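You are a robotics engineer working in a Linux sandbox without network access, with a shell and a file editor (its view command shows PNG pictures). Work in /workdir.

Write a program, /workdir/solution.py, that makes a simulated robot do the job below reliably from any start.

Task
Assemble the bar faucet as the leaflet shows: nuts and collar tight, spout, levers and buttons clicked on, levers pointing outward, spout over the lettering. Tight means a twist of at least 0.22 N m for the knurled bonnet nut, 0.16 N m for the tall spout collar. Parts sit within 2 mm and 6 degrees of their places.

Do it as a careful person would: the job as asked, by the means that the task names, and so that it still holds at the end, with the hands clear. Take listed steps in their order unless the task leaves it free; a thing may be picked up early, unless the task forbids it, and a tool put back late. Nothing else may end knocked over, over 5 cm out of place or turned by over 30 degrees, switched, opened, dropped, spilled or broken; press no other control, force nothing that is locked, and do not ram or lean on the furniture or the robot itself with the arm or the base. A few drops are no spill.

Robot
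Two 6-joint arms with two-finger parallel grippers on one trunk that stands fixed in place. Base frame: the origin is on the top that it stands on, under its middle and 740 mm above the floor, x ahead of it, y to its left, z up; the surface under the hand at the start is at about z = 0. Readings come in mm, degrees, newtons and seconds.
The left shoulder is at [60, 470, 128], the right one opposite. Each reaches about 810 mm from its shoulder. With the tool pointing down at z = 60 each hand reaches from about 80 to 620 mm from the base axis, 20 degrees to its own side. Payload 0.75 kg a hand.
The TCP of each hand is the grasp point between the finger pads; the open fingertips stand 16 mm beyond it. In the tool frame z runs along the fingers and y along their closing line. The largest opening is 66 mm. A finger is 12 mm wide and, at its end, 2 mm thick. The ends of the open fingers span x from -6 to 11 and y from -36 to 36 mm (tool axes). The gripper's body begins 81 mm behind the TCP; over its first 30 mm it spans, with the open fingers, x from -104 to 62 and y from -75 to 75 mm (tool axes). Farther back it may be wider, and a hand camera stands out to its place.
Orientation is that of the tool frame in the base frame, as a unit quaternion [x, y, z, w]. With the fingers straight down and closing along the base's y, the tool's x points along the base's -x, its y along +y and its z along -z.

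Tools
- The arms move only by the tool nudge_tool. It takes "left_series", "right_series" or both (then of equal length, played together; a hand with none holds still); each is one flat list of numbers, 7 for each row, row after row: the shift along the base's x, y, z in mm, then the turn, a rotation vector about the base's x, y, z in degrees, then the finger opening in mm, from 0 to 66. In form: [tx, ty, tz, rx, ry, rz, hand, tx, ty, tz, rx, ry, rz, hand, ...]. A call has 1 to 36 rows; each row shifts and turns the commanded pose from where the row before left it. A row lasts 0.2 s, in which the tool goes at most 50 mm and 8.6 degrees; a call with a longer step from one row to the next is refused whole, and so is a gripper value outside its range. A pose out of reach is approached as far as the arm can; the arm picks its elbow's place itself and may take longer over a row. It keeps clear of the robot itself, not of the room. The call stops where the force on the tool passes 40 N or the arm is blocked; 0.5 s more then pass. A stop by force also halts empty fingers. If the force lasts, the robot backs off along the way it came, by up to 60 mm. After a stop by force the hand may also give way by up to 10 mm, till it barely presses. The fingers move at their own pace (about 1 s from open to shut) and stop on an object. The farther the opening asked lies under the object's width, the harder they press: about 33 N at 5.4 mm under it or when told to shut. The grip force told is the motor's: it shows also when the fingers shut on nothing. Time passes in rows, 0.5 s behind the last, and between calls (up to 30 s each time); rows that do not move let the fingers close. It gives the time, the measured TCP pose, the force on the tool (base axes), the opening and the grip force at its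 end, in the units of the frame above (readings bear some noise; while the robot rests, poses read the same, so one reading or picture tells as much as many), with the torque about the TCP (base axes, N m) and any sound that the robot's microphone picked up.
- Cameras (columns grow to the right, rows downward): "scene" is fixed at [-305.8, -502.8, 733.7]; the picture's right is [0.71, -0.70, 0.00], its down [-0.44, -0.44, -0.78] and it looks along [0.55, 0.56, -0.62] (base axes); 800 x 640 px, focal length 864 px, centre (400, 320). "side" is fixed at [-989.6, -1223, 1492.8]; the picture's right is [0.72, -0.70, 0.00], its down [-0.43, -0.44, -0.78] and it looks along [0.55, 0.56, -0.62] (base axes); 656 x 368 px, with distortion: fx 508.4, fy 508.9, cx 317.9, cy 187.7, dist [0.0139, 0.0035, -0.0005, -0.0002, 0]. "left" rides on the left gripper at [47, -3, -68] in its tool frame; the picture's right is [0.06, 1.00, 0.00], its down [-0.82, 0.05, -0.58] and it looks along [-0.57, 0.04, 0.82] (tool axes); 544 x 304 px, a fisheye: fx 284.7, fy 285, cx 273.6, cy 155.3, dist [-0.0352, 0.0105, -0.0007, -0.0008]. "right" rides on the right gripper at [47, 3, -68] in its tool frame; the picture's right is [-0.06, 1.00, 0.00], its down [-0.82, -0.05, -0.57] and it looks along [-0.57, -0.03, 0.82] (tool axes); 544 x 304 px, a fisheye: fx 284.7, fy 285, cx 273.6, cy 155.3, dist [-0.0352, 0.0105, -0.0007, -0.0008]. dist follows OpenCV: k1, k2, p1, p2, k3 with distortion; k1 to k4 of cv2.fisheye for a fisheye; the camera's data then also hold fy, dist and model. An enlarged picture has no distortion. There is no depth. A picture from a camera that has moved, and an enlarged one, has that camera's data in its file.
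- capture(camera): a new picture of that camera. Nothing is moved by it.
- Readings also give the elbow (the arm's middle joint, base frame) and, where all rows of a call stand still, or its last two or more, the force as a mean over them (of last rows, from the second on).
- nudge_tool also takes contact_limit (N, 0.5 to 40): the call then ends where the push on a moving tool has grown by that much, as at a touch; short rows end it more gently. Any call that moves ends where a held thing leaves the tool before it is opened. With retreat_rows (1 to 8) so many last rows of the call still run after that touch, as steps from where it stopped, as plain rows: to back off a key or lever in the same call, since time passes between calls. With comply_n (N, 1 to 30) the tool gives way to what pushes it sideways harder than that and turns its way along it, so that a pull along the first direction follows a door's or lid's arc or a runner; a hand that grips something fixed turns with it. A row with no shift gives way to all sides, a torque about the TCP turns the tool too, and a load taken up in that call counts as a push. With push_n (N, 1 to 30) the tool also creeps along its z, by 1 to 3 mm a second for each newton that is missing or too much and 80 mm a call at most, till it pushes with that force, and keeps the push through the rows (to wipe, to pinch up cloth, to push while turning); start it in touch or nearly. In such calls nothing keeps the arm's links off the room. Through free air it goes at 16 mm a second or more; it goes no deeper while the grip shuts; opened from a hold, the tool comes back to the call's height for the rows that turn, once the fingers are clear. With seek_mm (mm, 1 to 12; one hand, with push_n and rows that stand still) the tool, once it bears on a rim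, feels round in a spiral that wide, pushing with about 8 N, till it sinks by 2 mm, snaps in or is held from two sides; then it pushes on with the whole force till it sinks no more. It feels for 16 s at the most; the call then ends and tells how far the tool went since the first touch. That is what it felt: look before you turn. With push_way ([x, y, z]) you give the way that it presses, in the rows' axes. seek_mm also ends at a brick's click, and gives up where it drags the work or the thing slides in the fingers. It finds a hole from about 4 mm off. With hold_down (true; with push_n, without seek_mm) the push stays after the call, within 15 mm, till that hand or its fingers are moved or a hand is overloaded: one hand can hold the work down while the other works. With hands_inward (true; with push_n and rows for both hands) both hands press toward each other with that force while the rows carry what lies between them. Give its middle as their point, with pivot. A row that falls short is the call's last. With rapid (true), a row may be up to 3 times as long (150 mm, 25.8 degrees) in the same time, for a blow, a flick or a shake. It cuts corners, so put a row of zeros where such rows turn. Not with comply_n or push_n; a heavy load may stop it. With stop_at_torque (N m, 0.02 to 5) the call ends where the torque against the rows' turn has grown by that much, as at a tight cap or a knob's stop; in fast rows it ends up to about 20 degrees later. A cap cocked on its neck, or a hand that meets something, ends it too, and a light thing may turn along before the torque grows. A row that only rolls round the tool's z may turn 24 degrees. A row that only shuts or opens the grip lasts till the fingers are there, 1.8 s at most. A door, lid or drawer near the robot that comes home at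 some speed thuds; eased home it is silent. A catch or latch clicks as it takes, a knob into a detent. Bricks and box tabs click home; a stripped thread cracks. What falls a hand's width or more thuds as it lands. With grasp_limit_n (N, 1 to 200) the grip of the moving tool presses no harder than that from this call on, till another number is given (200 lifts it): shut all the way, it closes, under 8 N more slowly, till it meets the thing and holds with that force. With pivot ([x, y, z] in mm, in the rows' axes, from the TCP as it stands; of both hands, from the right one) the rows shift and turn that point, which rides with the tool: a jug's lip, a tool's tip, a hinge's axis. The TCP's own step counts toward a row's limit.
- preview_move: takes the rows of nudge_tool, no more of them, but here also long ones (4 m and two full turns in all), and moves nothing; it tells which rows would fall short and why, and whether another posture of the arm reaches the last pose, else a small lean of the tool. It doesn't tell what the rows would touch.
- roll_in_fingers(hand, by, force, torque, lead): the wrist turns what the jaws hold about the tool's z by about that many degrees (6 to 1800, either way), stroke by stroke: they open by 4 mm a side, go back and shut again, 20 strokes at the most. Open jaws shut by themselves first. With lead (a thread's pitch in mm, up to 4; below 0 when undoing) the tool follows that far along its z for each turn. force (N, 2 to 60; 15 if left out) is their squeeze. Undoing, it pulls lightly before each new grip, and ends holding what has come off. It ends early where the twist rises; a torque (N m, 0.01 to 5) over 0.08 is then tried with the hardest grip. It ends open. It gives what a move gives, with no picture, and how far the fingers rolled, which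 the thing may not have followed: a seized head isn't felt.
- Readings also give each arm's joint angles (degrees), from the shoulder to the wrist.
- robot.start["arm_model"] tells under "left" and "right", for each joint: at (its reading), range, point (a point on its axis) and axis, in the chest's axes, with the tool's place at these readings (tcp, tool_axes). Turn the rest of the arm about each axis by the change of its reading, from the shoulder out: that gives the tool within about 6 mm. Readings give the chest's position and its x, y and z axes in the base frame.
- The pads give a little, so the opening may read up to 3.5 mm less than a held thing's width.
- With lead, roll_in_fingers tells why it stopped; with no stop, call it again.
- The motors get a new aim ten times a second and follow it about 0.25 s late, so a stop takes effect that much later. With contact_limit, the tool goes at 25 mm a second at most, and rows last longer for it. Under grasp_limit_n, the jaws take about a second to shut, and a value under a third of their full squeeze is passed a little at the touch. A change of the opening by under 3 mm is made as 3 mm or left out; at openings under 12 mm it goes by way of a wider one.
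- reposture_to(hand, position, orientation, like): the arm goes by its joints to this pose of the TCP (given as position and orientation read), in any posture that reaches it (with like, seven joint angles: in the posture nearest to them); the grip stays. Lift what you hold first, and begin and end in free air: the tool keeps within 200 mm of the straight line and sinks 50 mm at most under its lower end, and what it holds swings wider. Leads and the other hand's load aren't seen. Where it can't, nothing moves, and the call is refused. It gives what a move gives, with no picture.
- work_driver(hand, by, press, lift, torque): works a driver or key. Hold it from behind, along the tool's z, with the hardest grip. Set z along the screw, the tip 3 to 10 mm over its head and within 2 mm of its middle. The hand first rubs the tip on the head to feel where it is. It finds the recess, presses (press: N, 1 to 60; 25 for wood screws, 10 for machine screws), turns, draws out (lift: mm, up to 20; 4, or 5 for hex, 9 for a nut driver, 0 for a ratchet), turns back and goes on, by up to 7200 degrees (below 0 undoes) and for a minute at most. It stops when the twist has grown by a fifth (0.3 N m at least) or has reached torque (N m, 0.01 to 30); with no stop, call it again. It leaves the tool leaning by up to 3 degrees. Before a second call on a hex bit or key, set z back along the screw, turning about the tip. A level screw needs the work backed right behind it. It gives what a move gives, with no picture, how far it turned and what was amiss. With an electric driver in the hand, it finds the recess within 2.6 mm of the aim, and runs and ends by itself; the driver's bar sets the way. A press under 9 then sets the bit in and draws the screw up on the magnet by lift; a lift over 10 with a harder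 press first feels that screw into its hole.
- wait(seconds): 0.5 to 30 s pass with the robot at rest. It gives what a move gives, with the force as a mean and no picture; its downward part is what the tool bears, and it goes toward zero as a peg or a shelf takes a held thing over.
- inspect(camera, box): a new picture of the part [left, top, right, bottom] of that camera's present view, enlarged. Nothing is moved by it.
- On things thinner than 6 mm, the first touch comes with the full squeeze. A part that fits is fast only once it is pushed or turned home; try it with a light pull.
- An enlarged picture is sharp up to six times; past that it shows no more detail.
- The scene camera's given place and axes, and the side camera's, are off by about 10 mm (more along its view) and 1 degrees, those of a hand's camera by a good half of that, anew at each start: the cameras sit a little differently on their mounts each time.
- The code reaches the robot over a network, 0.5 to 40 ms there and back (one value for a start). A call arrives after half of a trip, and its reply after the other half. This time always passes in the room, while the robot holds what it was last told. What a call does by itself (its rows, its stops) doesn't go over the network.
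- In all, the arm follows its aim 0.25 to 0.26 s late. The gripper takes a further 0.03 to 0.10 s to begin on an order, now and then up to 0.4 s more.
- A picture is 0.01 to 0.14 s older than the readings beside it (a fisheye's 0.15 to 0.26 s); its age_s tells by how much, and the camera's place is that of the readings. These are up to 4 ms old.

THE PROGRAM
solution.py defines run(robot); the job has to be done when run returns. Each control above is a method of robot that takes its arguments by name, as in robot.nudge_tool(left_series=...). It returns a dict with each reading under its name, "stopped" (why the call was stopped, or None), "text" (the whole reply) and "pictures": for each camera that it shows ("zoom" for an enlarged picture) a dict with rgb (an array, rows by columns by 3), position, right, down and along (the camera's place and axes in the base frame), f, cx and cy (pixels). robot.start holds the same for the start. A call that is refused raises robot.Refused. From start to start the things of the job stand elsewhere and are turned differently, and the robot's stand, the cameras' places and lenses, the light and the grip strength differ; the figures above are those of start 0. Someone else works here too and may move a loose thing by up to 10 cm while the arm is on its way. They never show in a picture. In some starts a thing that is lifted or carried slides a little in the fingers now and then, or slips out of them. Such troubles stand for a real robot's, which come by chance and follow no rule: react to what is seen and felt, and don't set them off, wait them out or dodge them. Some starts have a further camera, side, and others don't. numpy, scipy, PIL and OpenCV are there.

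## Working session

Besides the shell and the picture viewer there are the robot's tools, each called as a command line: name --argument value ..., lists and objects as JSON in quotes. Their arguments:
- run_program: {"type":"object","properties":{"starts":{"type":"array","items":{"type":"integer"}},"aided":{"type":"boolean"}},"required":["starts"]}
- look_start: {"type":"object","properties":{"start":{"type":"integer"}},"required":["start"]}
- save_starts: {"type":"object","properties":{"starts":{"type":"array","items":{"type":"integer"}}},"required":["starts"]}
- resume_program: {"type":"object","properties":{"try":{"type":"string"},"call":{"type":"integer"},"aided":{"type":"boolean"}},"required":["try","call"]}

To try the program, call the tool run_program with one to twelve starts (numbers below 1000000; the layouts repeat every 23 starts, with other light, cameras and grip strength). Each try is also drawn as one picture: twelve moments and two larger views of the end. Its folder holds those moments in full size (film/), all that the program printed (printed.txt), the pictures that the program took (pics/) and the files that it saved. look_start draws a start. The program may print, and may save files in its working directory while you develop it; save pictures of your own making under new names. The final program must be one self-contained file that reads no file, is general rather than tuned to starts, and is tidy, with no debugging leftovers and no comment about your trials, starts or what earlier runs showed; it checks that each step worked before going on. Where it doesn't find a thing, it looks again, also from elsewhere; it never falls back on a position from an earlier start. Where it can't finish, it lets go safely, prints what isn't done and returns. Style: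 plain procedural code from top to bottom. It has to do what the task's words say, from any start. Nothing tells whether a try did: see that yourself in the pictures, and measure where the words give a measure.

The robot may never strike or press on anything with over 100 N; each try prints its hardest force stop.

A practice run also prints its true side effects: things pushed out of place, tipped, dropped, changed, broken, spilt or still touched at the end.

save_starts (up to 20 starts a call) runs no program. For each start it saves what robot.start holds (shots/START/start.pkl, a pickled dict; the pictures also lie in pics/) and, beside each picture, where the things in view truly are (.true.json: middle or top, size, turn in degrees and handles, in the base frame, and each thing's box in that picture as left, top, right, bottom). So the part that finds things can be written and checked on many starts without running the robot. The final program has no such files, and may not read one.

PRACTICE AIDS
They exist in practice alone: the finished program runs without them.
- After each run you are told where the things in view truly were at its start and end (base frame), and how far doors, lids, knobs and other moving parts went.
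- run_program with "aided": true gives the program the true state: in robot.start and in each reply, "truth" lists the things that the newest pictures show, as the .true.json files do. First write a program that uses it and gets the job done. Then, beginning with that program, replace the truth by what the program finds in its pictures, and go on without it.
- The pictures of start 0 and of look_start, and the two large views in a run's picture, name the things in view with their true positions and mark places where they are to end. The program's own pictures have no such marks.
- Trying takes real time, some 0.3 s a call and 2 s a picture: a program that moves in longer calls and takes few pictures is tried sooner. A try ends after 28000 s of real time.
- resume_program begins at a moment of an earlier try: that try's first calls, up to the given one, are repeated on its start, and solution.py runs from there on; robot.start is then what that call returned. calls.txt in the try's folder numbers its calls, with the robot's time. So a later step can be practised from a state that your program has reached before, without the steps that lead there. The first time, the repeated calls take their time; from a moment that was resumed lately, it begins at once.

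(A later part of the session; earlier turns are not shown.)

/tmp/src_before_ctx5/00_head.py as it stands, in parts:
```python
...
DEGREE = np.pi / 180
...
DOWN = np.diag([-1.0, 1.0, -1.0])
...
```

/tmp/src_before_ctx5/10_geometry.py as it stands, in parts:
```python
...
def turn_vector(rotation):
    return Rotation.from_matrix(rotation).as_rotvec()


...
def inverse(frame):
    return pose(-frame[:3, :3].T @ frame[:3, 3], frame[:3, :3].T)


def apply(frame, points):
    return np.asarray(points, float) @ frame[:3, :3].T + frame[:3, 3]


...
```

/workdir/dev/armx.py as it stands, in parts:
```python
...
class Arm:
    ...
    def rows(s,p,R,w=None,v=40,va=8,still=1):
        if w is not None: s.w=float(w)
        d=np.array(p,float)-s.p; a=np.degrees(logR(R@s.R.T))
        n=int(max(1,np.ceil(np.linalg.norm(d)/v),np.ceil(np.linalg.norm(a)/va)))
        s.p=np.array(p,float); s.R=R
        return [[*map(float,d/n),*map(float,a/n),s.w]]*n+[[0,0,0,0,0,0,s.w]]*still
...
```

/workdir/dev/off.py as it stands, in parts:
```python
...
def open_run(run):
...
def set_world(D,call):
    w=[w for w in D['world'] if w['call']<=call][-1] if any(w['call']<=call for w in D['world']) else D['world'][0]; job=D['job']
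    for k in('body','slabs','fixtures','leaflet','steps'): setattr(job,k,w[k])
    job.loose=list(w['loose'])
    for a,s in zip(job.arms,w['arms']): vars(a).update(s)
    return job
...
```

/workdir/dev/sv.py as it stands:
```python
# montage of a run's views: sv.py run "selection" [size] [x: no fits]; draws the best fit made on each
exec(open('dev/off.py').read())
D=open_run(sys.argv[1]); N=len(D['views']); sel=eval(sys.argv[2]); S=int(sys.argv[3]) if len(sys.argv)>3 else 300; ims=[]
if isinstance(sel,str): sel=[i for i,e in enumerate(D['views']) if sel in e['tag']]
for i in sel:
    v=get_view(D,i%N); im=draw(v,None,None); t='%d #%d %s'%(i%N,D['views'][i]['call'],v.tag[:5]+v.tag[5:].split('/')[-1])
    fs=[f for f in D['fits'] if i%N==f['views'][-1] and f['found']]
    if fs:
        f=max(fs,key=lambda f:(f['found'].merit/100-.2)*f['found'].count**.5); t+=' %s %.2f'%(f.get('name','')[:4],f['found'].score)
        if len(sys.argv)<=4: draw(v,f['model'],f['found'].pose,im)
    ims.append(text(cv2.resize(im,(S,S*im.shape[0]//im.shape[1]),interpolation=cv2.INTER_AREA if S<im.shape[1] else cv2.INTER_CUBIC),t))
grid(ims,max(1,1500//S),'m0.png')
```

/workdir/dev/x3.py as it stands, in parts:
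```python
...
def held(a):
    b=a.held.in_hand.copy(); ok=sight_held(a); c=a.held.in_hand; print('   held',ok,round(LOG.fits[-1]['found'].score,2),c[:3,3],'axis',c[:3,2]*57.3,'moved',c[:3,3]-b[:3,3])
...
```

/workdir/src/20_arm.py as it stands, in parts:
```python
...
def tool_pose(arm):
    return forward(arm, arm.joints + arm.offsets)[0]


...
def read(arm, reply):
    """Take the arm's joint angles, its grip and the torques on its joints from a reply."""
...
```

run_program --starts '[0,5]'

```text
start 0: the program ran to its end; ended at 245 s after 203 calls; force stops 0; side effects: tap cover is still touched; picture: runs/029_start0/film.png
truly, at the start (base frame, mm): brass tap body middle [248.0, 7.0, 36.0], turned -88.0 degrees; chrome deck cover middle [385.0, 316.0, 18.0], turned 154.0 degrees; seat seal middle [196.0, 168.0, 15.0], turned 162.0 degrees; seat seal middle [324.0, 412.0, 5.0], turned 70.0 degrees; seat seal middle [429.0, 202.0, 5.0], turned 35.0 degrees; valve cartridge middle [263.0, 320.0, 33.0], turned -92.0 degrees; valve cartridge middle [151.0, -26.0, 23.0], turned 173.0 degrees; knurled bonnet nut middle [394.0, 91.0, 16.0], turned -113.0 degrees; knurled bonnet nut middle [290.0, -369.0, 21.0], turned 11.0 degrees; tall spout collar middle [325.0, -207.0, 28.0], turned 54.0 degrees; red banded lever middle [260.0, -202.0, 24.0], turned -90.0 degrees; blue banded lever middle [193.0, -230.0, 24.0], turned -5.0 degrees; index button middle [380.0, -165.0, 16.0], turned -90.0 degrees; index button middle [380.0, -225.0, 16.0], turned -90.0 degrees; gooseneck spout middle [325.0, -310.0, 100.0], turned -90.0 degrees; spout parts board middle [285.0, -240.0, 27.0], turned -90.0 degrees
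truly, at the end (base frame, mm): brass tap body middle [248.0, 7.0, 36.0], turned -88.0 degrees; chrome deck cover middle [236.0, 262.0, 263.0], turned -180.0 degrees; seat seal middle [196.0, 168.0, 15.0], turned 162.0 degrees; seat seal middle [324.0, 412.0, 5.0], turned 70.0 degrees; seat seal middle [429.0, 202.0, 5.0], turned 35.0 degrees; valve cartridge middle [263.0, 320.0, 33.0], turned -92.0 degrees; valve cartridge middle [151.0, -26.0, 23.0], turned 173.0 degrees; knurled bonnet nut middle [394.0, 91.0, 16.0], turned -113.0 degrees; knurled bonnet nut middle [290.0, -369.0, 21.0], turned 11.0 degrees; tall spout collar middle [325.0, -207.0, 28.0], turned 54.0 degrees; red banded lever middle [260.0, -202.0, 24.0], turned -90.0 degrees; blue banded lever middle [193.0, -230.0, 24.0], turned -5.0 degrees; index button middle [380.0, -165.0, 16.0], turned -90.0 degrees; index button middle [380.0, -225.0, 16.0], turned -90.0 degrees; gooseneck spout middle [325.0, -310.0, 100.0], turned -90.0 degrees; spout parts board middle [285.0, -240.0, 27.0], turned -90.0 degrees
#189 cove0: the cover does not go on
#195 cove0: there is no room to set the cover down
#199 cove0: there is no room to set the cover down
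#203 cove0: there is no room to set the cover down
    any(succeeds(recover, job) for _ in range(3))
        ~~~~~~~~^^^^^^^^^^^^^^
  File "solution.py", line 1947, in succeeds
    if LOG.troubles>globals().get('MAX_TROUBLES',14): raise KeyboardInterrupt
                                                      ^^^^^^^^^^^^^^^^^^^^^^^
KeyboardInterrupt

calls 203 pics 119 real 245 cpu 51

start 5: the program ran to its end; ended at 391 s after 305 calls; force stops 0; side effects: none; picture: runs/029_start5/film.png
truly, at the start (base frame, mm): brass tap body middle [289.0, -30.0, 36.0], turned -94.0 degrees; chrome deck cover middle [408.0, 286.0, 18.0], turned 12.0 degrees; seat seal middle [39.0, 163.0, 5.0], turned -63.0 degrees; seat seal middle [363.0, 205.0, 15.0], turned -74.0 degrees; seat seal middle [96.0, 144.0, 5.0], turned -64.0 degrees; valve cartridge middle [281.0, 260.0, 33.0], turned -89.0 degrees; valve cartridge middle [133.0, 319.0, 23.0], turned -15.0 degrees; knurled bonnet nut middle [173.0, -247.0, 26.0], turned -48.0 degrees; knurled bonnet nut middle [141.0, -186.0, 21.0], turned 172.0 degrees; tall spout collar middle [458.0, -302.0, 18.0], turned 89.0 degrees; red banded lever middle [260.0, -252.0, 24.0], turned -90.0 degrees; blue banded lever middle [460.0, -380.0, 14.0], turned -32.0 degrees; index button middle [380.0, -215.0, 16.0], turned -90.0 degrees; index button middle [380.0, -275.0, 16.0], turned -90.0 degrees; gooseneck spout middle [325.0, -360.0, 100.0], turned -90.0 degrees; valve parts board middle [292.0, 215.0, 5.0], turned -89.0 degrees
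truly, at the end (base frame, mm): brass tap body middle [289.0, -30.0, 36.0], turned -94.0 degrees; chrome deck cover middle [289.0, -29.0, 44.0], turned -94.0 degrees; seat seal middle [39.0, 163.0, 5.0], turned -63.0 degrees; seat seal middle [290.0, -30.0, 51.0], turned -36.0 degrees; valve cartridge middle [281.0, 260.0, 33.0], turned -89.0 degrees; valve cartridge middle [133.0, 319.0, 23.0], turned -15.0 degrees; knurled bonnet nut middle [173.0, -247.0, 26.0], turned -48.0 degrees; knurled bonnet nut middle [141.0, -186.0, 21.0], turned 172.0 degrees; tall spout collar middle [458.0, -302.0, 18.0], turned 89.0 degrees; red banded lever middle [260.0, -252.0, 24.0], turned -90.0 degrees; blue banded lever middle [460.0, -380.0, 14.0], turned -32.0 degrees; index button middle [380.0, -215.0, 16.0], turned -90.0 degrees; index button middle [380.0, -275.0, 16.0], turned -90.0 degrees; gooseneck spout middle [325.0, -360.0, 100.0], turned -90.0 degrees; valve parts board middle [292.0, 215.0, 5.0], turned -89.0 degrees; leaflet middle [565.0, -4.0, 133.0], turned -89.0 degrees
#232 seal1: the seal had to be pushed down
#247 seal1: the seal had to be pushed down
#261 seal1: the seal had to be pushed down
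#305 seal0: the seal had to be pushed down
 = succeeds(carry_out, job, spot)
                ~~~~~~~~^^^^^^^^^^^^^^^^^^^^^^
  File "solution.py", line 1947, in succeeds
    if LOG.troubles>globals().get('MAX_TROUBLES',14): raise KeyboardInterrupt
                                                      ^^^^^^^^^^^^^^^^^^^^^^^
KeyboardInterrupt

calls 305 pics 154 real 359 cpu 68
```

```bash
cd /workdir; cut -c1-190 runs/029_start0/log.txt
```

```text
#0 v2  set_up 
#1 v2   calibrate left
#24 v16   -> calibrate [243.6   3.9   0. ] cpu 2.0
#25 v16   calibrate right
#48 v30   -> calibrate [247.   17.7   0.1] cpu 2.1
#48 v30   survey 
#82 v46    find_spout  [     ] [ ]
#82 v46    -> find_spout [( spout [ 370.4 -301.6   53.6] tilt 3 yaw 1 minf)] boards [267.9 278.7  10. ] tilt 0 yaw -1 [ 286. -236.   10.] tilt 0 yaw 0 cpu 1.0
#85 v48     -> identify at [152. -26.] ( cartridge [149.  -23.6  23.5] tilt 1 yaw 0 m3.9) cpu 0.8
#86 v49     -> identify at [ 100. -338.] None cpu 0.8
#89 v51     -> identify at [ 158. -228.] None cpu 1.2
#90 v52     -> identify at [ 200. -112.] None cpu 0.8
#91 v53     -> identify at [ 166. -134.] None cpu 0.6
#92 v54     -> identify at [ 106. -356.] None cpu 0.9
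#95 v56     -> identify at [ 178. -228.] (blue lever [ 168.3 -224.7   25.5] tilt 1 yaw -5 m5.3) cpu 1.2
#96 v57     -> identify at [ 258. -210.] (red lever [ 259.4 -223.5   24.3] tilt 1 yaw 89 m2.7) cpu 0.8
#97 v58     -> identify at [ 166. -340.] None cpu 0.5
#98 v59     -> identify at [ 168. -134.] None cpu 0.5
#101 v61     -> identify at [ 328. -196.] ( collar [ 326.1 -202.3   27.4] tilt 92 yaw -42 m3.4) cpu 0.7
#102 v62     -> identify at [ 380. -166.] (red button [ 380.9 -159.8   14.6] tilt 0 yaw 0 m3.2) cpu 0.9
#103 v63     -> identify at [ 376. -218.] (blue button [ 381.2 -220.6   14.6] tilt 0 yaw 0 m3.1) cpu 1.0
#104 v64     -> identify at [ 406. -134.] None cpu 0.9
#105 v65     -> identify at [ 170. -136.] None cpu 0.5
#106 v66     -> identify at [ 172. -340.] None cpu 0.5
#109 v68     -> identify at [ 304. -352.] ( nut [ 291.1 -365.    21.2] tilt 19 yaw -0 m4.3) cpu 0.8
#110 v69     -> identify at [ 404. -272.] ( nut [ 412.8 -294.6   35.6] tilt 91 yaw -90 m2.9) cpu 0.7
#111 v70     -> identify at [ 172. -342.] None cpu 0.5
#114 v72     -> identify at [ 404. -326.] ( nut [ 396.6 -328.7   70.1] tilt 90 yaw 90 m3.6) cpu 0.7
#115 v73     -> identify at [ 336. -290.] None cpu 0.8
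#116 v74     -> identify at [ 342. -314.] ( collar [ 369.1 -339.    70.2] tilt 77 yaw 175 m2.4) cpu 0.8
#119 v76     -> identify at [ 410. -340.] ( nut [ 397.5 -331.4   22.5] tilt 90 yaw 90 m3.8) cpu 0.6
#120 v77     -> identify at [ 172. -428.] None cpu 0.8
#123 v79     -> identify at [ 594. -606.] ( nut [ 599.7 -595.8   17.8] tilt 90 yaw -179 m3.9) cpu 0.6
#127 v81     -> identify at [ 160. -124.] None cpu 0.5
#130 v83     -> identify at [192. 172.] ( seal [191.3 170.4  13.6] tilt 0 yaw 0 m5.1) cpu 0.6
#131 v84     -> identify at [148. 176.] ( nut [165.2 185.1  27.8] tilt 92 yaw -2 m3.0) cpu 0.6
#132 v85     -> identify at [154. 226.] None cpu 0.5
#135 v87     -> identify at [298. 128.] None cpu 0.7
#136 v88     -> identify at [154. 382.] None cpu 0.6
#137 v89     -> identify at [390.  84.] ( nut [391.4  94.6  14.8] tilt 1 yaw 0 m5.4) cpu 0.7
#140 v91     -> identify at [258. 326.] ( cartridge [258.7 323.8  33.2] tilt 0 yaw -0 m4.2) cpu 0.6
#141 v92     -> identify at [300. 130.] ( collar [293.6 132.5  52.3] tilt 67 yaw -3 m2.3) cpu 0.7
#142 v93     -> identify at [156. 384.] None cpu 0.6
#143 v94     -> identify at [384. 174.] None cpu 0.5
#146 v96     -> identify at [426. 216.] ( seal [426.5 207.1   4.4] tilt 0 yaw 0 m4.9) cpu 0.6
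#147 v97     -> identify at [422. 300.] ( cover [381.  320.9  19.6] tilt 1 yaw -116 m5.2) cpu 0.8
#148 v98     -> identify at [158. 386.] None cpu 0.6
#149 v99     -> identify at [386. 176.] None cpu 0.6
#152 v101     -> identify at [320. 416.] ( seal [318.4 417.2   4.6] tilt 0 yaw 0 m4.7) cpu 0.8
#153 v102     -> identify at [394. 382.] ( nut [378.4 373.2  26.5] tilt 97 yaw 178 m3.4) cpu 0.8
#154 v103     -> identify at [386. 178.] ( nut [375.3 203.4  26. ] tilt 94 yaw 88 m2.8) cpu 0.7
#158 v105   -> survey 
      (red button [ 380.9 -159.8   14.6] tilt 0 yaw 0 m3.2)
      (blue button [ 381.2 -220.6   14.6] tilt 0 yaw 0 m3.1)
      ( cartridge [149.  -23.6  23.5] tilt 1 yaw 0 m3.9)
      ( cartridge [258.7 323.8  33.2] tilt 0 yaw -0 m4.2)
      ( collar [ 326.1 -202.3   27.4] tilt 92 yaw -42 m3.4)
      ( collar [ 369.1 -339.    70.2] tilt 77 yaw 175 m2.4)
      ( collar [293.6 132.5  52.3] tilt 67 yaw -3 m2.3)
      ( cover [381.  320.9  19.6] tilt 1 yaw -116 m5.2)
      (blue lever [ 168.3 -224.7   25.5] tilt 1 yaw -5 m5.3)
      (red lever [ 259.4 -223.5   24.3] tilt 1 yaw 89 m2.7)
      ( nut [ 291.1 -365.    21.2] tilt 19 yaw -0 m4.3)
      ( nut [ 412.8 -294.6   35.6] tilt 91 yaw -90 m2.9)
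      ( nut [ 396.6 -328.7   70.1] tilt 90 yaw 90 m3.6)
      ( nut [ 397.5 -331.4   22.5] tilt 90 yaw 90 m3.8)
      ( nut [ 599.7 -595.8   17.8] tilt 90 yaw -179 m3.9)
      ( nut [165.2 185.1  27.8] tilt 92 yaw -2 m3.0)
      ( nut [391.4  94.6  14.8] tilt 1 yaw 0 m5.4)
      ( nut [378.4 373.2  26.5] tilt 97 yaw 178 m3.4)
      ( nut [375.3 203.4  26. ] tilt 94 yaw 88 m2.8)
      ( seal [191.3 170.4  13.6] tilt 0 yaw 0 m5.1)
      ( seal [426.5 207.1   4.4] tilt 0 yaw 0 m4.9)
      ( seal [318.4 417.2   4.6] tilt 0 yaw 0 m4.7)
      ( spout [ 370.4 -301.6   53.6] tilt 3 yaw 1 minf) cpu 40.0
#158 v105  carry_out  <cover 0>
#158 v105   fetch  <cover 0>
#158 v105    -> find 1 cpu 0.0
#158 v105    -> plan_for plan left cost 42 slant 0 place False cpu 0.3
#158 v105    examine left ( cover [381.  320.9  19.6] tilt 1 yaw -116 m5.2)
#160 v106     -> identify at [381.  320.9] ( cover [380.6 320.8  18. ] tilt 0 yaw -116 m7.9) cpu 0.7
#162 v108      -> identify at [272. 346.] None cpu 0.6
#164 v109      fit cover 0.78 n207 moved [-0.4 -0.3  0.6  0.2 -0.3 -0. ]
#164 v109    -> examine ( cover [380.4 320.7  17.8] tilt 0 yaw -116 m7.9) cpu 1.9
#164 v109    -> plan_for plan left cost 42 slant 0 place False cpu 0.2
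#164 v109    pick left ( cover [380.4 320.7  17.8] tilt 0 yaw -116 m7.9) [ 0.  28.3 11. ] tilt 180 yaw -90
#164 v109     take_hold left ( cover [380.4 320.7  17.8] tilt 0 yaw -116 m7.9) [ 0.  28.3 11. ] tilt 180 yaw -90
#166 v110       fit cover 0.83 n111 moved [ 0.3  0.2  1.  -0.1  0.6 -0.1]
#170 v111       fit cover 0.82 n111 moved [ 0.1 -0.2 -0.2 -0.  -0.1  0.1]
#174 v111     -> take_hold w 49.1 tq [-0.1 -1.6  1.1  0.2  0.5  0. ] cpu 0.3
#176 v112      fit cover 0.77 n101 moved [-0.2 -0.3  0.2  0.2 -0.3  0.3]
#176 v112     -> sight_held [28.1 -0.5 10.4] z [  0.1  -0.1 -10. ] cpu 0.1
#176 v112   put_on left <cover 0>
#176 v112     bring_over left <cover 0>
#178 v113       fit asm 0.73 n166 moved [-0.1 -1.4  0.5  0.  -0.  -0.1]
#178 v113      -> sight_body [245.2   9.4  72.5] tilt 0 yaw 3 cpu 0.1
#180 v114       fit cover 0.79 n101 moved [ 0.  -0.1 -0.2 -0.1  0.1  0. ]
#180 v114      -> sight_held [28.  -0.4 10.6] z [  0.1  -0.  -10. ] cpu 0.1
#183 v115       fit cover 0.80 n101 moved [-0. -0. -0.  0.  0.  0.]
#183 v115      -> sight_held [27.9 -0.4 10.6] z [  0.1  -0.  -10. ] cpu 0.1
#184 v115    -> bring_over [ 0.1  0.8 12.1] tilt 0 yaw -180 cpu 0.4
#189 v115    -> sink [ 0.1 -2.3 -3.8] tilt 1 yaw -180 w 49.1 tq [ 0.1 -6.5 -5.4  0.1  0.8  0.2] cpu 0.0
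#189 v115  TROUBLE the cover does not go on @ carry_out/put_on
#189 v115  recover 
#189 v115   free_hand left
#190 v115   free_hand right
#190 v115   regain_body right
#194 v117    fit asm 0.71 n384 moved [ 0.1  1.6 -0.4 -0.1 -0.1  0.3]
#194 v117   put_away left
#195 v117  TROUBLE there is no room to set the cover down @ recover/put_away
#195 v117  recover 
#195 v117   free_hand left
#195 v117   free_hand right
#195 v117   regain_body right
#198 v119    fit asm 0.70 n385 moved [ 0.4  0.2  0.  -0.  -0.1  0. ]
#198 v119   put_away left
#199 v119  TROUBLE there is no room to set the cover down @ recover/put_away
#199 v119  recover 
#199 v119   free_hand left
#199 v119   free_hand right
#199 v119   regain_body right
#202 v121    fit asm 0.71 n384 moved [-0.2 -0.1 -0.3 -0.1 -0.  -0. ]
#202 v121   put_away left
#203 v121  TROUBLE there is no room to set the cover down @ recover/put_away
```

```bash
cd /workdir; grep -v "identify at.*None" runs/029_start5/log.txt | cut -c1-190 | head -150
```

```text
#0 v2  set_up 
#1 v2   calibrate left
#24 v16   -> calibrate [303.2 -20.9  -0. ] cpu 2.1
#25 v16   calibrate right
#48 v30   -> calibrate [294.4 -34.1  -0.1] cpu 2.2
#48 v30   survey 
#82 v46    find_spout  [     ] [ ]
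#82 v46    -> find_spout [( spout [ 380.7 -356.8   52.1] tilt 2 yaw 0 minf)] boards [301.1 215.9  10. ] tilt 0 yaw 1 [ 297.6 -288.8   10. ] tilt 0 yaw 0 cpu 1.0
#85 v48     -> identify at [ 146. -178.] ( nut [ 152.4 -185.1   19.8] tilt 19 yaw -0 m4.5) cpu 0.9
#89 v51     -> identify at [ 184. -256.] ( nut [ 184.4 -246.4   23.4] tilt 1 yaw -0 m4.8) cpu 0.9
#93 v54     -> identify at [ 304. -162.] ( nut [ 321.4 -163.8   32.2] tilt 96 yaw 1 m2.8) cpu 0.8
#98 v58     -> identify at [ 264. -268.] (red lever [ 272.1 -275.6   24.6] tilt 0 yaw 90 m5.7) cpu 0.8
#99 v59     -> identify at [ 388. -216.] (red button [ 391.8 -212.1   14.4] tilt 0 yaw 0 m3.1) cpu 0.9
#102 v62     -> identify at [ 374. -224.] (red button [ 391.9 -212.2   14.5] tilt 0 yaw -0 m3.1) cpu 0.8
#106 v65     -> identify at [ 394. -272.] (blue button [ 392.1 -272.5   14.5] tilt 0 yaw 0 m3.2) cpu 1.1
#108 v67     -> identify at [ 418. -188.] ( nut [ 405.1 -208.8   31.2] tilt 89 yaw 91 m2.6) cpu 0.9
#113 v71     -> identify at [ 458. -368.] (blue lever [ 452.1 -364.4   14.8] tilt 0 yaw -32 m3.4) cpu 1.0
#114 v72     -> identify at [ 464. -316.] ( collar [ 470.4 -299.1   17.2] tilt 90 yaw -1 m3.1) cpu 0.7
#115 v73     -> identify at [ 412. -336.] ( nut [ 409.  -367.5   70. ] tilt 92 yaw 91 m3.2) cpu 0.8
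#116 v74     -> identify at [ 418. -190.] ( nut [ 406.4 -214.2   28. ] tilt 92 yaw 91 m2.8) cpu 0.9
#117 v75     -> identify at [ 422. -394.] ( nut [ 406.5 -396.5   29.3] tilt 95 yaw 0 m2.4) cpu 0.7
#118 v76     -> identify at [ 182. -394.] ( nut [ 207.6 -385.1   23.7] tilt 95 yaw 0 m2.8) cpu 0.8
#128 v82     -> identify at [ 54. 164.] ( seal [ 48.  165.    3.8] tilt 0 yaw -0 m4.6) cpu 0.5
#129 v83     -> identify at [108. 146.] ( seal [105.  146.5   3.9] tilt 0 yaw -0 m4.7) cpu 0.5
#132 v85     -> identify at [144. 314.] ( cartridge [140.4 321.1  22.9] tilt 1 yaw 0 m4.0) cpu 0.8
#141 v92     -> identify at [294. 268.] ( cartridge [289.9 261.8  33.5] tilt 0 yaw 0 m4.5) cpu 0.6
#142 v93     -> identify at [374. 214.] ( seal [372.7 207.6  14.2] tilt 0 yaw -0 m4.4) cpu 0.5
#150 v100     -> identify at [422. 286.] ( cover [416.8 289.   19.8] tilt 0 yaw 102 m6.5) cpu 0.9
#151 v101     -> identify at [184. 320.] ( nut [207.9 308.2  26.3] tilt 93 yaw -178 m3.3) cpu 0.6
#157 v104   -> survey 
      (red button [ 391.8 -212.1   14.4] tilt 0 yaw 0 m3.1)
      (blue button [ 392.1 -272.5   14.5] tilt 0 yaw 0 m3.2)
      ( cartridge [140.4 321.1  22.9] tilt 1 yaw 0 m4.0)
      ( cartridge [289.9 261.8  33.5] tilt 0 yaw 0 m4.5)
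      ( collar [ 470.4 -299.1   17.2] tilt 90 yaw -1 m3.1)
      ( cover [416.8 289.   19.8] tilt 0 yaw 102 m6.5)
      (red lever [ 272.1 -275.6   24.6] tilt 0 yaw 90 m5.7)
      (blue lever [ 452.1 -364.4   14.8] tilt 0 yaw -32 m3.4)
      ( nut [ 152.4 -185.1   19.8] tilt 19 yaw -0 m4.5)
      ( nut [ 184.4 -246.4   23.4] tilt 1 yaw -0 m4.8)
      ( nut [ 321.4 -163.8   32.2] tilt 96 yaw 1 m2.8)
      ( nut [ 409.  -367.5   70. ] tilt 92 yaw 91 m3.2)
      ( nut [ 406.5 -396.5   29.3] tilt 95 yaw 0 m2.4)
      ( nut [ 207.6 -385.1   23.7] tilt 95 yaw 0 m2.8)
      ( nut [207.9 308.2  26.3] tilt 93 yaw -178 m3.3)
      ( seal [ 48.  165.    3.8] tilt 0 yaw -0 m4.6)
      ( seal [105.  146.5   3.9] tilt 0 yaw -0 m4.7)
      ( seal [372.7 207.6  14.2] tilt 0 yaw -0 m4.4)
      ( spout [ 380.7 -356.8   52.1] tilt 2 yaw 0 minf) cpu 40.3
#157 v104  carry_out  <cover 0>
#157 v104   fetch  <cover 0>
#157 v104    -> find 1 cpu 0.0
#157 v104    -> plan_for plan left cost 18 slant 0 place False cpu 0.5
#157 v104    examine left ( cover [416.8 289.   19.8] tilt 0 yaw 102 m6.5)
#159 v105     -> identify at [416.8 289. ] ( cover [416.7 288.7  19.3] tilt 1 yaw 102 m7.4) cpu 0.7
#162 v107      fit cover 0.70 n194 moved [ 0.  -0.7 -0.4  2.6  0.1  0.1]
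#162 v107    -> examine ( cover [416.8 288.2  18. ] tilt 0 yaw 103 m7.4) cpu 1.2
#162 v107    -> plan_for plan left cost 18 slant 0 place False cpu 0.3
#162 v107    pick left ( cover [416.8 288.2  18. ] tilt 0 yaw 103 m7.4) [-0.  -3.3 11. ] tilt 180 yaw 90
#162 v107     take_hold left ( cover [416.8 288.2  18. ] tilt 0 yaw 103 m7.4) [-0.  -3.3 11. ] tilt 180 yaw 90
#164 v108       fit cover 0.76 n131 moved [ 0.4  0.3  0.9 -0.2  0.8  0. ]
#168 v109       fit cover 0.78 n132 moved [-0.  -0.4 -0.3 -0.1 -0.1 -0.1]
#173 v109     -> take_hold w 49.3 tq [-0.4 -2.3 -1.6  0.2  0.3 -0. ] cpu 0.2
#175 v110      fit cover 0.79 n122 moved [-0.   0.1  0.2  0.3 -0.   0.1]
#175 v110     -> sight_held [3.  0.1 9.4] z [  0.  -0. -10.] cpu 0.1
#175 v110   put_on left <cover 0>
#175 v110     bring_over left <cover 0>
#177 v111       fit asm 0.57 n164 moved [-0.2  0.7  0.2  0.  -0.2 -0.2]
#177 v111      -> sight_body [298.6 -26.8  72.2] tilt 0 yaw -3 cpu 0.1
#179 v112       fit cover 0.75 n122 moved [-0.   0.  -0.  -0.  -0.1  0. ]
#179 v112      -> sight_held [3.  0.1 9.4] z [  0.  -0. -10.] cpu 0.3
#182 v113       fit cover 0.73 n122 moved [ 0.  -0.  -0.  -0.  -0.1  0. ]
#182 v113      -> sight_held [2.9 0.1 9.4] z [  0.   -0.1 -10. ] cpu 0.3
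#184 v113    -> bring_over [0.  0.1 8.2] tilt 1 yaw 0 cpu 0.8
#190 v113    -> sink [  0.1  -0.4 -27. ] tilt 0 yaw 0 w 49.3 tq [ 1.5 -0.3 -2.2 -0.   0.5  0.1] cpu 0.0
#190 v113    leave_on left <cover 0>
#192 v113   check  <cover 0> left
#195 v114     fit asm 0.67 n487 moved [-0.2 -0.8 -0.3  0.1  0.   0.1]
#195 v114    -> sight_body [298.5 -27.6  72. ] tilt 0 yaw -3 cpu 0.1
#196 v115     fit asm 0.72 n148 moved [-0.8  0.1  1.3 -0.2  2.7 -0.2]
#196 v115    -> check_part [ -0.8   0.  -26.7] tilt 3 yaw -0 cpu 0.1
#196 v115  carry_out  <seal 1>
#196 v115   fetch  <seal 1>
#196 v115    -> find 3 cpu 0.0
#196 v115    -> plan_for plan left cost 14 slant 0 place False cpu 2.9
#196 v115    examine left ( seal [372.7 207.6  14.2] tilt 0 yaw -0 m4.4)
#198 v116     -> identify at [372.7 207.6] ( seal [373.1 207.6  15.3] tilt 0 yaw -0 m4.2) cpu 0.6
#202 v120    -> examine ( seal [373.1 207.6  15.3] tilt 0 yaw -0 m4.2) cpu 2.9
#202 v120    -> plan_for plan left cost 14 slant 0 place False cpu 2.1
#202 v120    pick left ( seal [373.1 207.6  15.3] tilt 0 yaw -0 m4.2) [ 2.3 -2.3 14.5] tilt 180 yaw 135
#202 v120     take_hold left ( seal [373.1 207.6  15.3] tilt 0 yaw -0 m4.2) [ 2.3 -2.3 14.5] tilt 180 yaw 135
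#204 v121       fit seal 0.59 n74 moved [-0.6 -0.3  0.2  0.4  0.2 -0. ]
#208 v122       fit seal 0.59 n74 moved [-0.   0.2  0.3 -0.1 -0.1  0. ]
#211 v122     -> take_hold w 17.0 tq [-0.3 -1.4 -2.3 -0.1  0.4 -0. ] cpu 0.3
#213 v123      fit seal 0.60 n51 moved [ 0.7 -0.5 -0.1 -0.2 -0.3  0. ]
#213 v123     -> sight_held [ 2.3  0.2 13.1] z [  0.   0. -10.] cpu 0.2
#213 v123   put_on left <seal 1>
#213 v123     bring_over left <seal 1>
#215 v124       fit seal 0.56 n51 moved [-0.1  0.1  0.2  0.5  0.1 -0. ]
#215 v124      -> sight_held [ 2.4  0.2 12.9] z [ -0.  -0. -10.] cpu 0.2
#216 v125       fit asm 0.56 n231 moved [ 0.4  0.   0.2 -0.1 -0.   0.2]
#216 v125      -> sight_body [298.8 -27.6  72.2] tilt 0 yaw -3 cpu 0.1
#218 v126       fit seal 0.55 n51 moved [ 0.   0.  -0.   0.2  0.  -0. ]
#218 v126      -> sight_held [ 2.5  0.2 12.9] z [ -0.1  -0.  -10. ] cpu 0.2
#221 v126    -> bring_over [ 0.4 50.2  8.1] tilt 1 yaw -15 cpu 0.6
#222 v126    -> sink [ 0.3 50.6  2.4] tilt 0 yaw -15 w 17.0 tq [-0.6 -3.2 -3.4  0.   0.5 -0. ] cpu 0.0
#222 v126    leave_on left <seal 1>
#224 v126   check  <seal 1> left
#225 v127     fit asm 0.63 n341 moved [-0.4 -0.1 -0.1  0.   0.  -0.1]
#225 v127    -> sight_body [298.4 -27.6  72.1] tilt 0 yaw -3 cpu 0.1
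#226 v128     stand_over  <seal 1> [ 3.5  0.  15. ] -6 0
#228 v129       fit asm 0.61 n302 moved [ 1.  -0.2 -0.4 -0.  -0.   0.2]
#228 v129      -> sight_body [299.5 -27.8  71.7] tilt 0 yaw -3 cpu 0.1
#232 v129  TROUBLE the seal had to be pushed down @ carry_out/check/check_seal
#232 v129  recover 
#232 v129   free_hand left
#233 v129   free_hand right
#233 v129   regain_body left
#236 v131    fit asm 0.63 n555 moved [-1.4  0.7 -0.   0.  -0.  -0.3]
#236 v131  carry_out  <seal 1>
#236 v131   check  <seal 1> None
#238 v132     fit asm 0.62 n320 moved [ 1.5 -0.6  0.8 -0.   0.1  0.2]
#238 v132    -> sight_body [299.6 -27.7  72.5] tilt 0 yaw -3 cpu 0.1
#239 v133     stand_over  <seal 1> [ 3.5  0.  15. ] -6 0
#241 v134       fit asm 0.63 n327 moved [-1.1 -0.2 -0.1  0.  -0.  -0.3]
#241 v134      -> sight_body [298.5 -27.9  72.4] tilt 0 yaw -3 cpu 0.1
#247 v134  TROUBLE the seal had to be pushed down @ carry_out/check/check_seal
#247 v134  recover 
#247 v134   free_hand left
#248 v134   free_hand right
#248 v134   regain_body left
#251 v136    fit asm 0.63 n556 moved [-0.4  0.6 -0.8  0.  -0.   0.1]
#251 v136  carry_out  <seal 1>
#251 v136   check  <seal 1> None
#253 v137     fit asm 0.63 n313 moved [ 1.7 -0.4  0.9 -0.   0.1  0.2]
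#253 v137    -> sight_body [299.7 -27.7  72.4] tilt 0 yaw -3 cpu 0.1
#254 v138     stand_over  <seal 1> [ 3.5  0.  15. ] -6 0
#256 v139       fit asm 0.62 n332 moved [-0.8  0.1 -0.3  0.  -0.1  0. ]
#256 v139      -> sight_body [298.9 -27.5  72.2] tilt 0 yaw -3 cpu 0.1
#261 v139  TROUBLE the seal had to be pushed down @ carry_out/check/check_seal
#261 v139  recover 
#261 v139   free_hand left
#262 v139   free_hand right
#262 v139   regain_body left
#265 v141    fit asm 0.64 n555 moved [-1.2  0.3 -0.4 -0.  -0.  -0.2]
#265 v141  carry_out  <seal 1>
#265 v141   check  <seal 1> None
#267 v142     fit asm 0.61 n462 moved [ 1.3 -0.4  0.5  0.   0.2  0.2]
#267 v142    -> sight_body [299.  -27.6  72.3] tilt 0 yaw -3 cpu 0.1
#268 v143    -> check_seal None cpu 0.0
```

```bash
cd /workdir; python dev/sv.py 029_start5 "[126,127,132,137,142,152,153,154,155]" 300 x
```

```text
(no output)
```

View /workdir/m0.png

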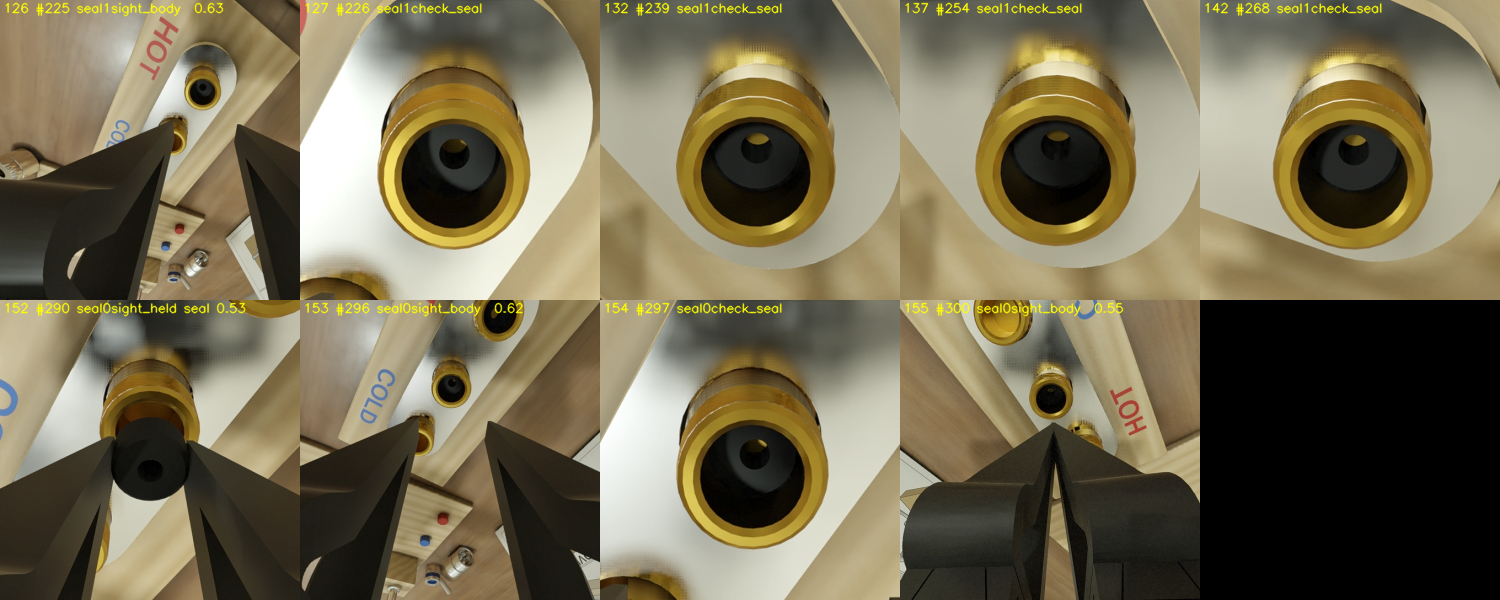

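```bash
cd /workdir; cat > dev/mv.py <<'EOF'
# mv.py run first last : tool pose in the body frame at each move
exec(open('dev/off.py').read())
D=open_run(sys.argv[1]); a,b=int(sys.argv[2]),int(sys.argv[3]); job=D['job']
np.set_printoptions(precision=1,suppress=True,linewidth=200)
for m in D['move']:
    if a<=m['call']<=b:
        set_world(D,m['call']); vs=[v for v in D['views'] if v['call']<=m['call']]; body=vs[-1]['body']
        for arm in job.arms:
            k=arm.side+'_series'
            if k in m['args']:
                read(arm,m['reply']); T=inverse(body)@tool_pose(arm); rows=np.reshape(m['args'][k],(-1,7))
                print(m['call'],m['tag'].split('/')[-1][:10],arm.side[0],'cmd',rows[:,:6].sum(0),'op %.0f'%rows[-1,6],'| tip',apply(T,(3.3,0,12)),'rot',turn_vector(T[:3,:3]@DOWN)/DEGREE,'w',arm.width,'tq',arm.torques,'F',m['reply'][arm.side+'_ft_force'],m['reply']['stopped'] or '')
EOF
python dev/mv.py 029_start0 177 190; python dev/mv.py 029_start5 180 190; python dev/sv.py 029_start0 "[112,113,114,115,116]" 500
```

```text
177 bring_over l cmd [-234.9 -331.2   58.1    1.5    1.6  -61.4] op 0 | tip [-66.  -26.1  49.3] rot [  0.2   0.9 -90.3] w 49.1 tq [ 0.2 -1.6  2.2 -0.1 -0.5  0. ] F [-6.2, 24.2, -7.8] 
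179 bring_over l cmd [ 69.3   2.4 -20.4  -0.5  -0.4  -0. ] op 0 | tip [ -2.4 -26.7  28.1] rot [  0.1   0.5 -90.6] w 49.1 tq [ 0.5 -1.8  2.1  0.1  0.2  0. ] F [-9.6, 23.3, -5.0] 
181 bring_over l cmd [  1.5   3.1 -11.8   0.6   0.3  -0.1] op 0 | tip [  1.6 -24.   20.2] rot [  0.1   0.5 -90.5] w 49.1 tq [ 0.4 -1.7 -1.5 -0.1  0.4  0. ] F [1.3, -5.6, 5.8] 
182 bring_over l cmd [-3.8 -1.6 -4.8 -0.   0.  -0. ] op 0 | tip [  0.6 -24.5  16.2] rot [  0.1   0.4 -90.5] w 49.1 tq [-0.5 -1.8 -1.5 -0.1  0.4 -0. ] F [2.7, -4.3, 5.9] 
184 bring_over l cmd [-0.4 -0.2 -5.1  0.1  0.  -0. ] op 0 | tip [  0.3 -23.9  10.6] rot [  0.    0.5 -90.5] w 49.1 tq [-0.  -2.  -1.6 -0.1  0.4 -0. ] F [1.9, -4.8, 6.2] 
185 sink l cmd [-0.2 -0.8 -7.  -0.  -0.1 -0.1] op 0 | tip [  0.2 -24.7   5.6] rot [ -0.    0.5 -90.7] w 49.1 tq [-0.1 -3.1 -1.7 -0.1  0.7  0. ] F [0.9, -2.4, 7.9] 
186 sink l cmd [-0.1  0.  -7.   0.1 -0.1  0.1] op 0 | tip [ -0.  -25.1  -0.2] rot [  0.1   0.3 -90.7] w 49.1 tq [-0.3 -3.2 -2.1  0.   0.7 -0. ] F [2.2, -4.4, 8.8] 
187 sink l cmd [ 2.7  1.4 -7.1  0.1  0.1  0.4] op 0 | tip [ -0.1 -25.3  -4.8] rot [  0.    0.  -90.7] w 49.1 tq [ 1.1 -5.2 -5.1 -0.   0.8  0. ] F [4.7, -18.7, 16.9] 
188 sink l cmd [ 1.8 -3.4  4.1 -1.2 -0.3  0.1] op 0 | tip [  0.6 -26.4  -4.6] rot [ -0.6  -0.1 -90.3] w 49.1 tq [ 1.  -3.8 -2.5 -0.1  0.8  0. ] F [0.1, -5.7, 10.3] 
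189 sink l cmd [-2.9  0.7 -7.4  0.8 -0.  -0.8] op 0 | tip [  0.4 -27.   -4.9] rot [ -0.7  -0.4 -90.3] w 49.1 tq [ 0.1 -6.5 -5.4  0.1  0.8  0.2] F [5.2, -15.4, 18.5] 
190 free_hand l cmd [ 2.  -5.1 77.8 -2.1 -0.8  0.2] op 0 | tip [  2.  -32.8  56.4] rot [ -0.8  -1.3 -90.9] w 49.1 tq [ 0.8 -1.   2.   0.1 -0.5  0.1] F [-10.4, 23.6, -9.3] 
180 bring_over l cmd [ -0.5   1.7 -12.6   0.4   0.5   0.1] op 0 | tip [ 0.2  1.8 16.8] rot [  0.3   1.  -89.9] w 49.3 tq [ 0.1 -1.3 -1.1 -0.1  0.4  0. ] F [2.5, -5.5, 5.0] 
181 bring_over l cmd [-2.8 -2.5 -2.3 -0.3  0.1  0.2] op 0 | tip [ 0.2  0.5 12.2] rot [ -0.    0.8 -89.8] w 49.3 tq [-0.2 -0.7 -1.  -0.1  0.4 -0. ] F [4.1, -7.4, 4.6] 
183 bring_over l cmd [-0.3 -0.2 -3.8 -0.1  0.1  0.1] op 0 | tip [-1.2  0.3  6.1] rot [  0.    0.9 -90. ] w 49.3 tq [-0.8 -1.8 -2.2 -0.1  0.3 -0. ] F [7.2, -11.2, 7.6] 
184 bring_over l cmd [ 3.5  1.1  0.  -0.1  0.   0.5] op 0 | tip [-0.1  0.5  5.6] rot [ -0.2   0.9 -89.7] w 49.3 tq [ 0.5 -0.2 -0.6 -0.1  0.4 -0.1] F [2.4, -6.7, 3.3] 
185 sink l cmd [-2.4 -1.3 -7.  -0.1 -0.1 -0.2] op 0 | tip [-0.4 -0.2 -1.7] rot [ -0.5   0.7 -89.6] w 49.3 tq [-0.2  0.2 -0.9  0.1  0.4 -0. ] F [5.4, -9.8, 3.5] 
186 sink l cmd [ 0.3  0.5 -7.1  0.1 -0.3 -0.4] op 0 | tip [-0.3 -0.3 -9.1] rot [ -0.2   0.5 -89.8] w 49.3 tq [-0.7  0.8 -1.1  0.1  0.3  0.1] F [8.1, -14.0, 3.4] 
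187 sink l cmd [ 2.7  1.7 -7.  -0.  -0.   0.4] op 0 | tip [ -0.3  -0.1 -15.4] rot [ -0.3   0.4 -90. ] w 49.3 tq [ 0.7  0.4 -1.7 -0.1  0.3  0.1] F [7.0, -17.2, 4.7] 
188 sink l cmd [ 0.2  0.4 -7.  -0.1 -0.1  0.6] op 0 | tip [ -0.5  -0.  -23.6] rot [ -0.5   0.2 -89.7] w 49.3 tq [ 1.5  0.5 -1.9 -0.1  0.3  0.1] F [6.8, -19.9, 4.8] 
189 sink l cmd [ 0.4  0.4 -7.  -0.1 -0.3 -0.3] op 0 | tip [ -0.5  -0.1 -28.7] rot [ -0.4  -0.1 -89.7] w 49.3 tq [ 0.7  1.  -1.4  0.1  0.3  0.1] F [6.7, -16.9, 3.1] 
190 sink l cmd [ 0.3  0.4 -1.9  0.  -0.  -0.1] op 0 | tip [ -0.1  -0.1 -29.6] rot [ -0.4  -0.2 -89.6] w 49.3 tq [ 1.5 -0.3 -2.2 -0.   0.5  0.1] F [6.1, -18.8, 6.2] 
```

View /workdir/m0.png

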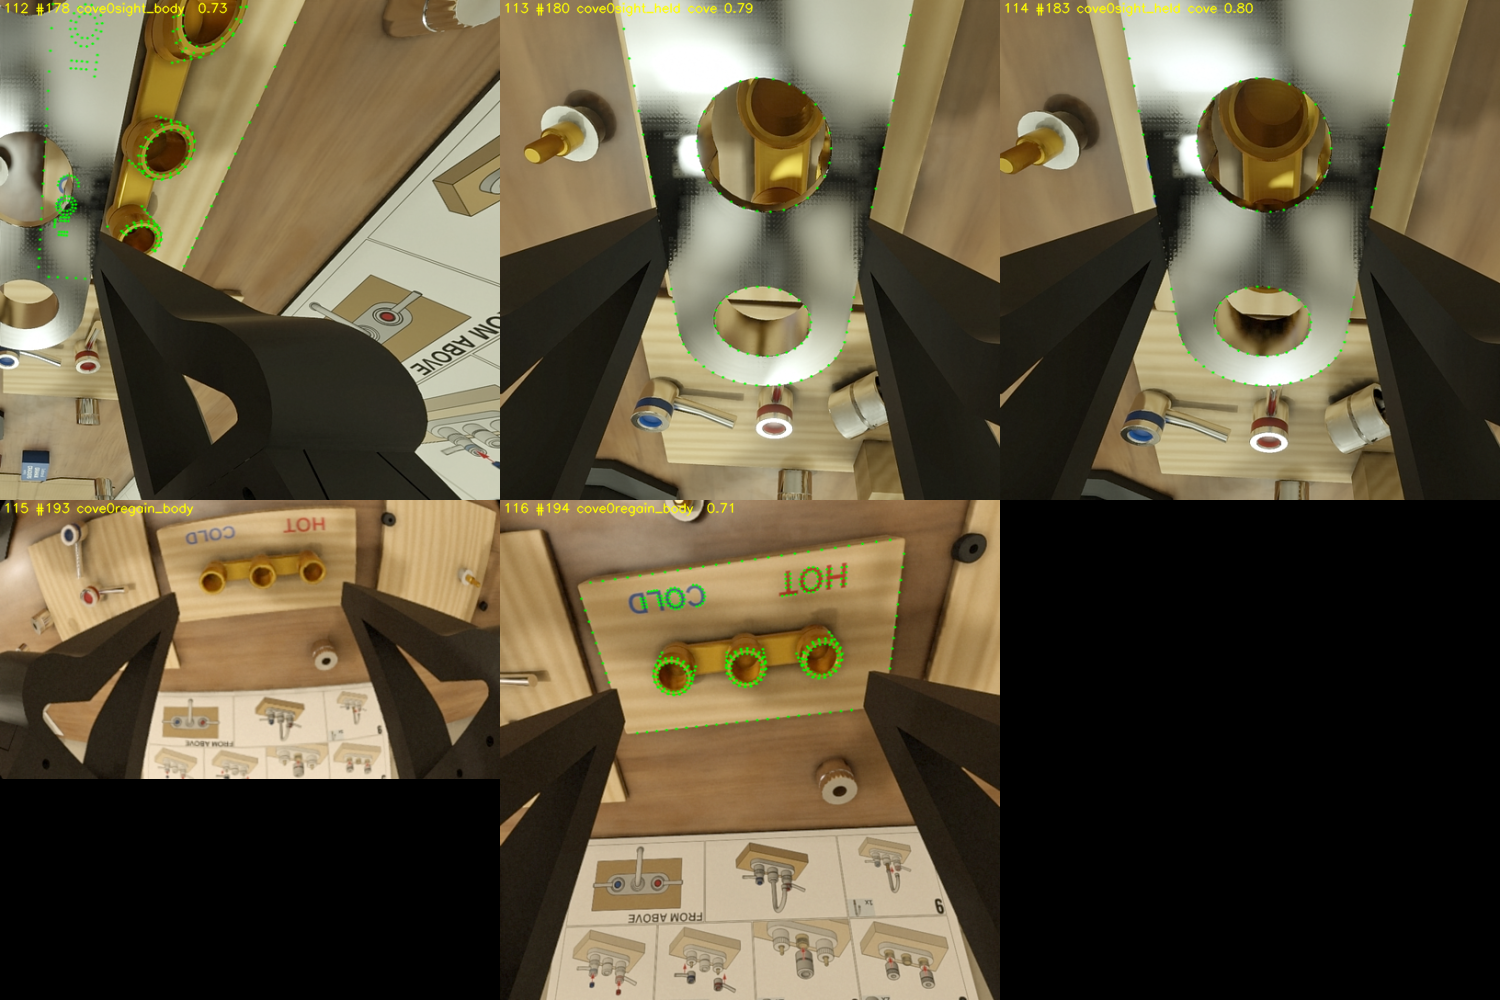

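```bash
cd /workdir; cat > /tmp/a.py <<'EOF'
exec(open('dev/off.py').read())
D=open_run('029_start0'); job=set_world(D,999); a=job.arms[0]; read(a,D['move'][-1]['reply'])
print(tool_pose(a)@a.held.in_hand); print(a.held.in_hand)
print(D['views'][-1]['body'])
EOF
python /tmp/a.py; ls runs/029_start0/film
```

```text
[[  0.01   1.    -0.03 231.69]
 [ -1.     0.01  -0.   264.96]
 [ -0.     0.03   1.   260.98]
 [  0.     0.     0.     1.  ]]
[[-0.01 -1.    0.01 27.95]
 [-1.    0.01 -0.   -0.44]
 [ 0.   -0.01 -1.   10.59]
 [ 0.    0.    0.    1.  ]]
[[  1.    -0.05  -0.   245.69]
 [  0.05   1.     0.    11.2 ]
 [  0.    -0.     1.    72.1 ]
 [  0.     0.     0.     1.  ]]
00_0s.png
01_21s.png
02_33s.png
03_52s.png
04_71s.png
05_96s.png
06_112s.png
07_131s.png
08_163s.png
09_193s.png
10_214s.png
11_245s.png
```

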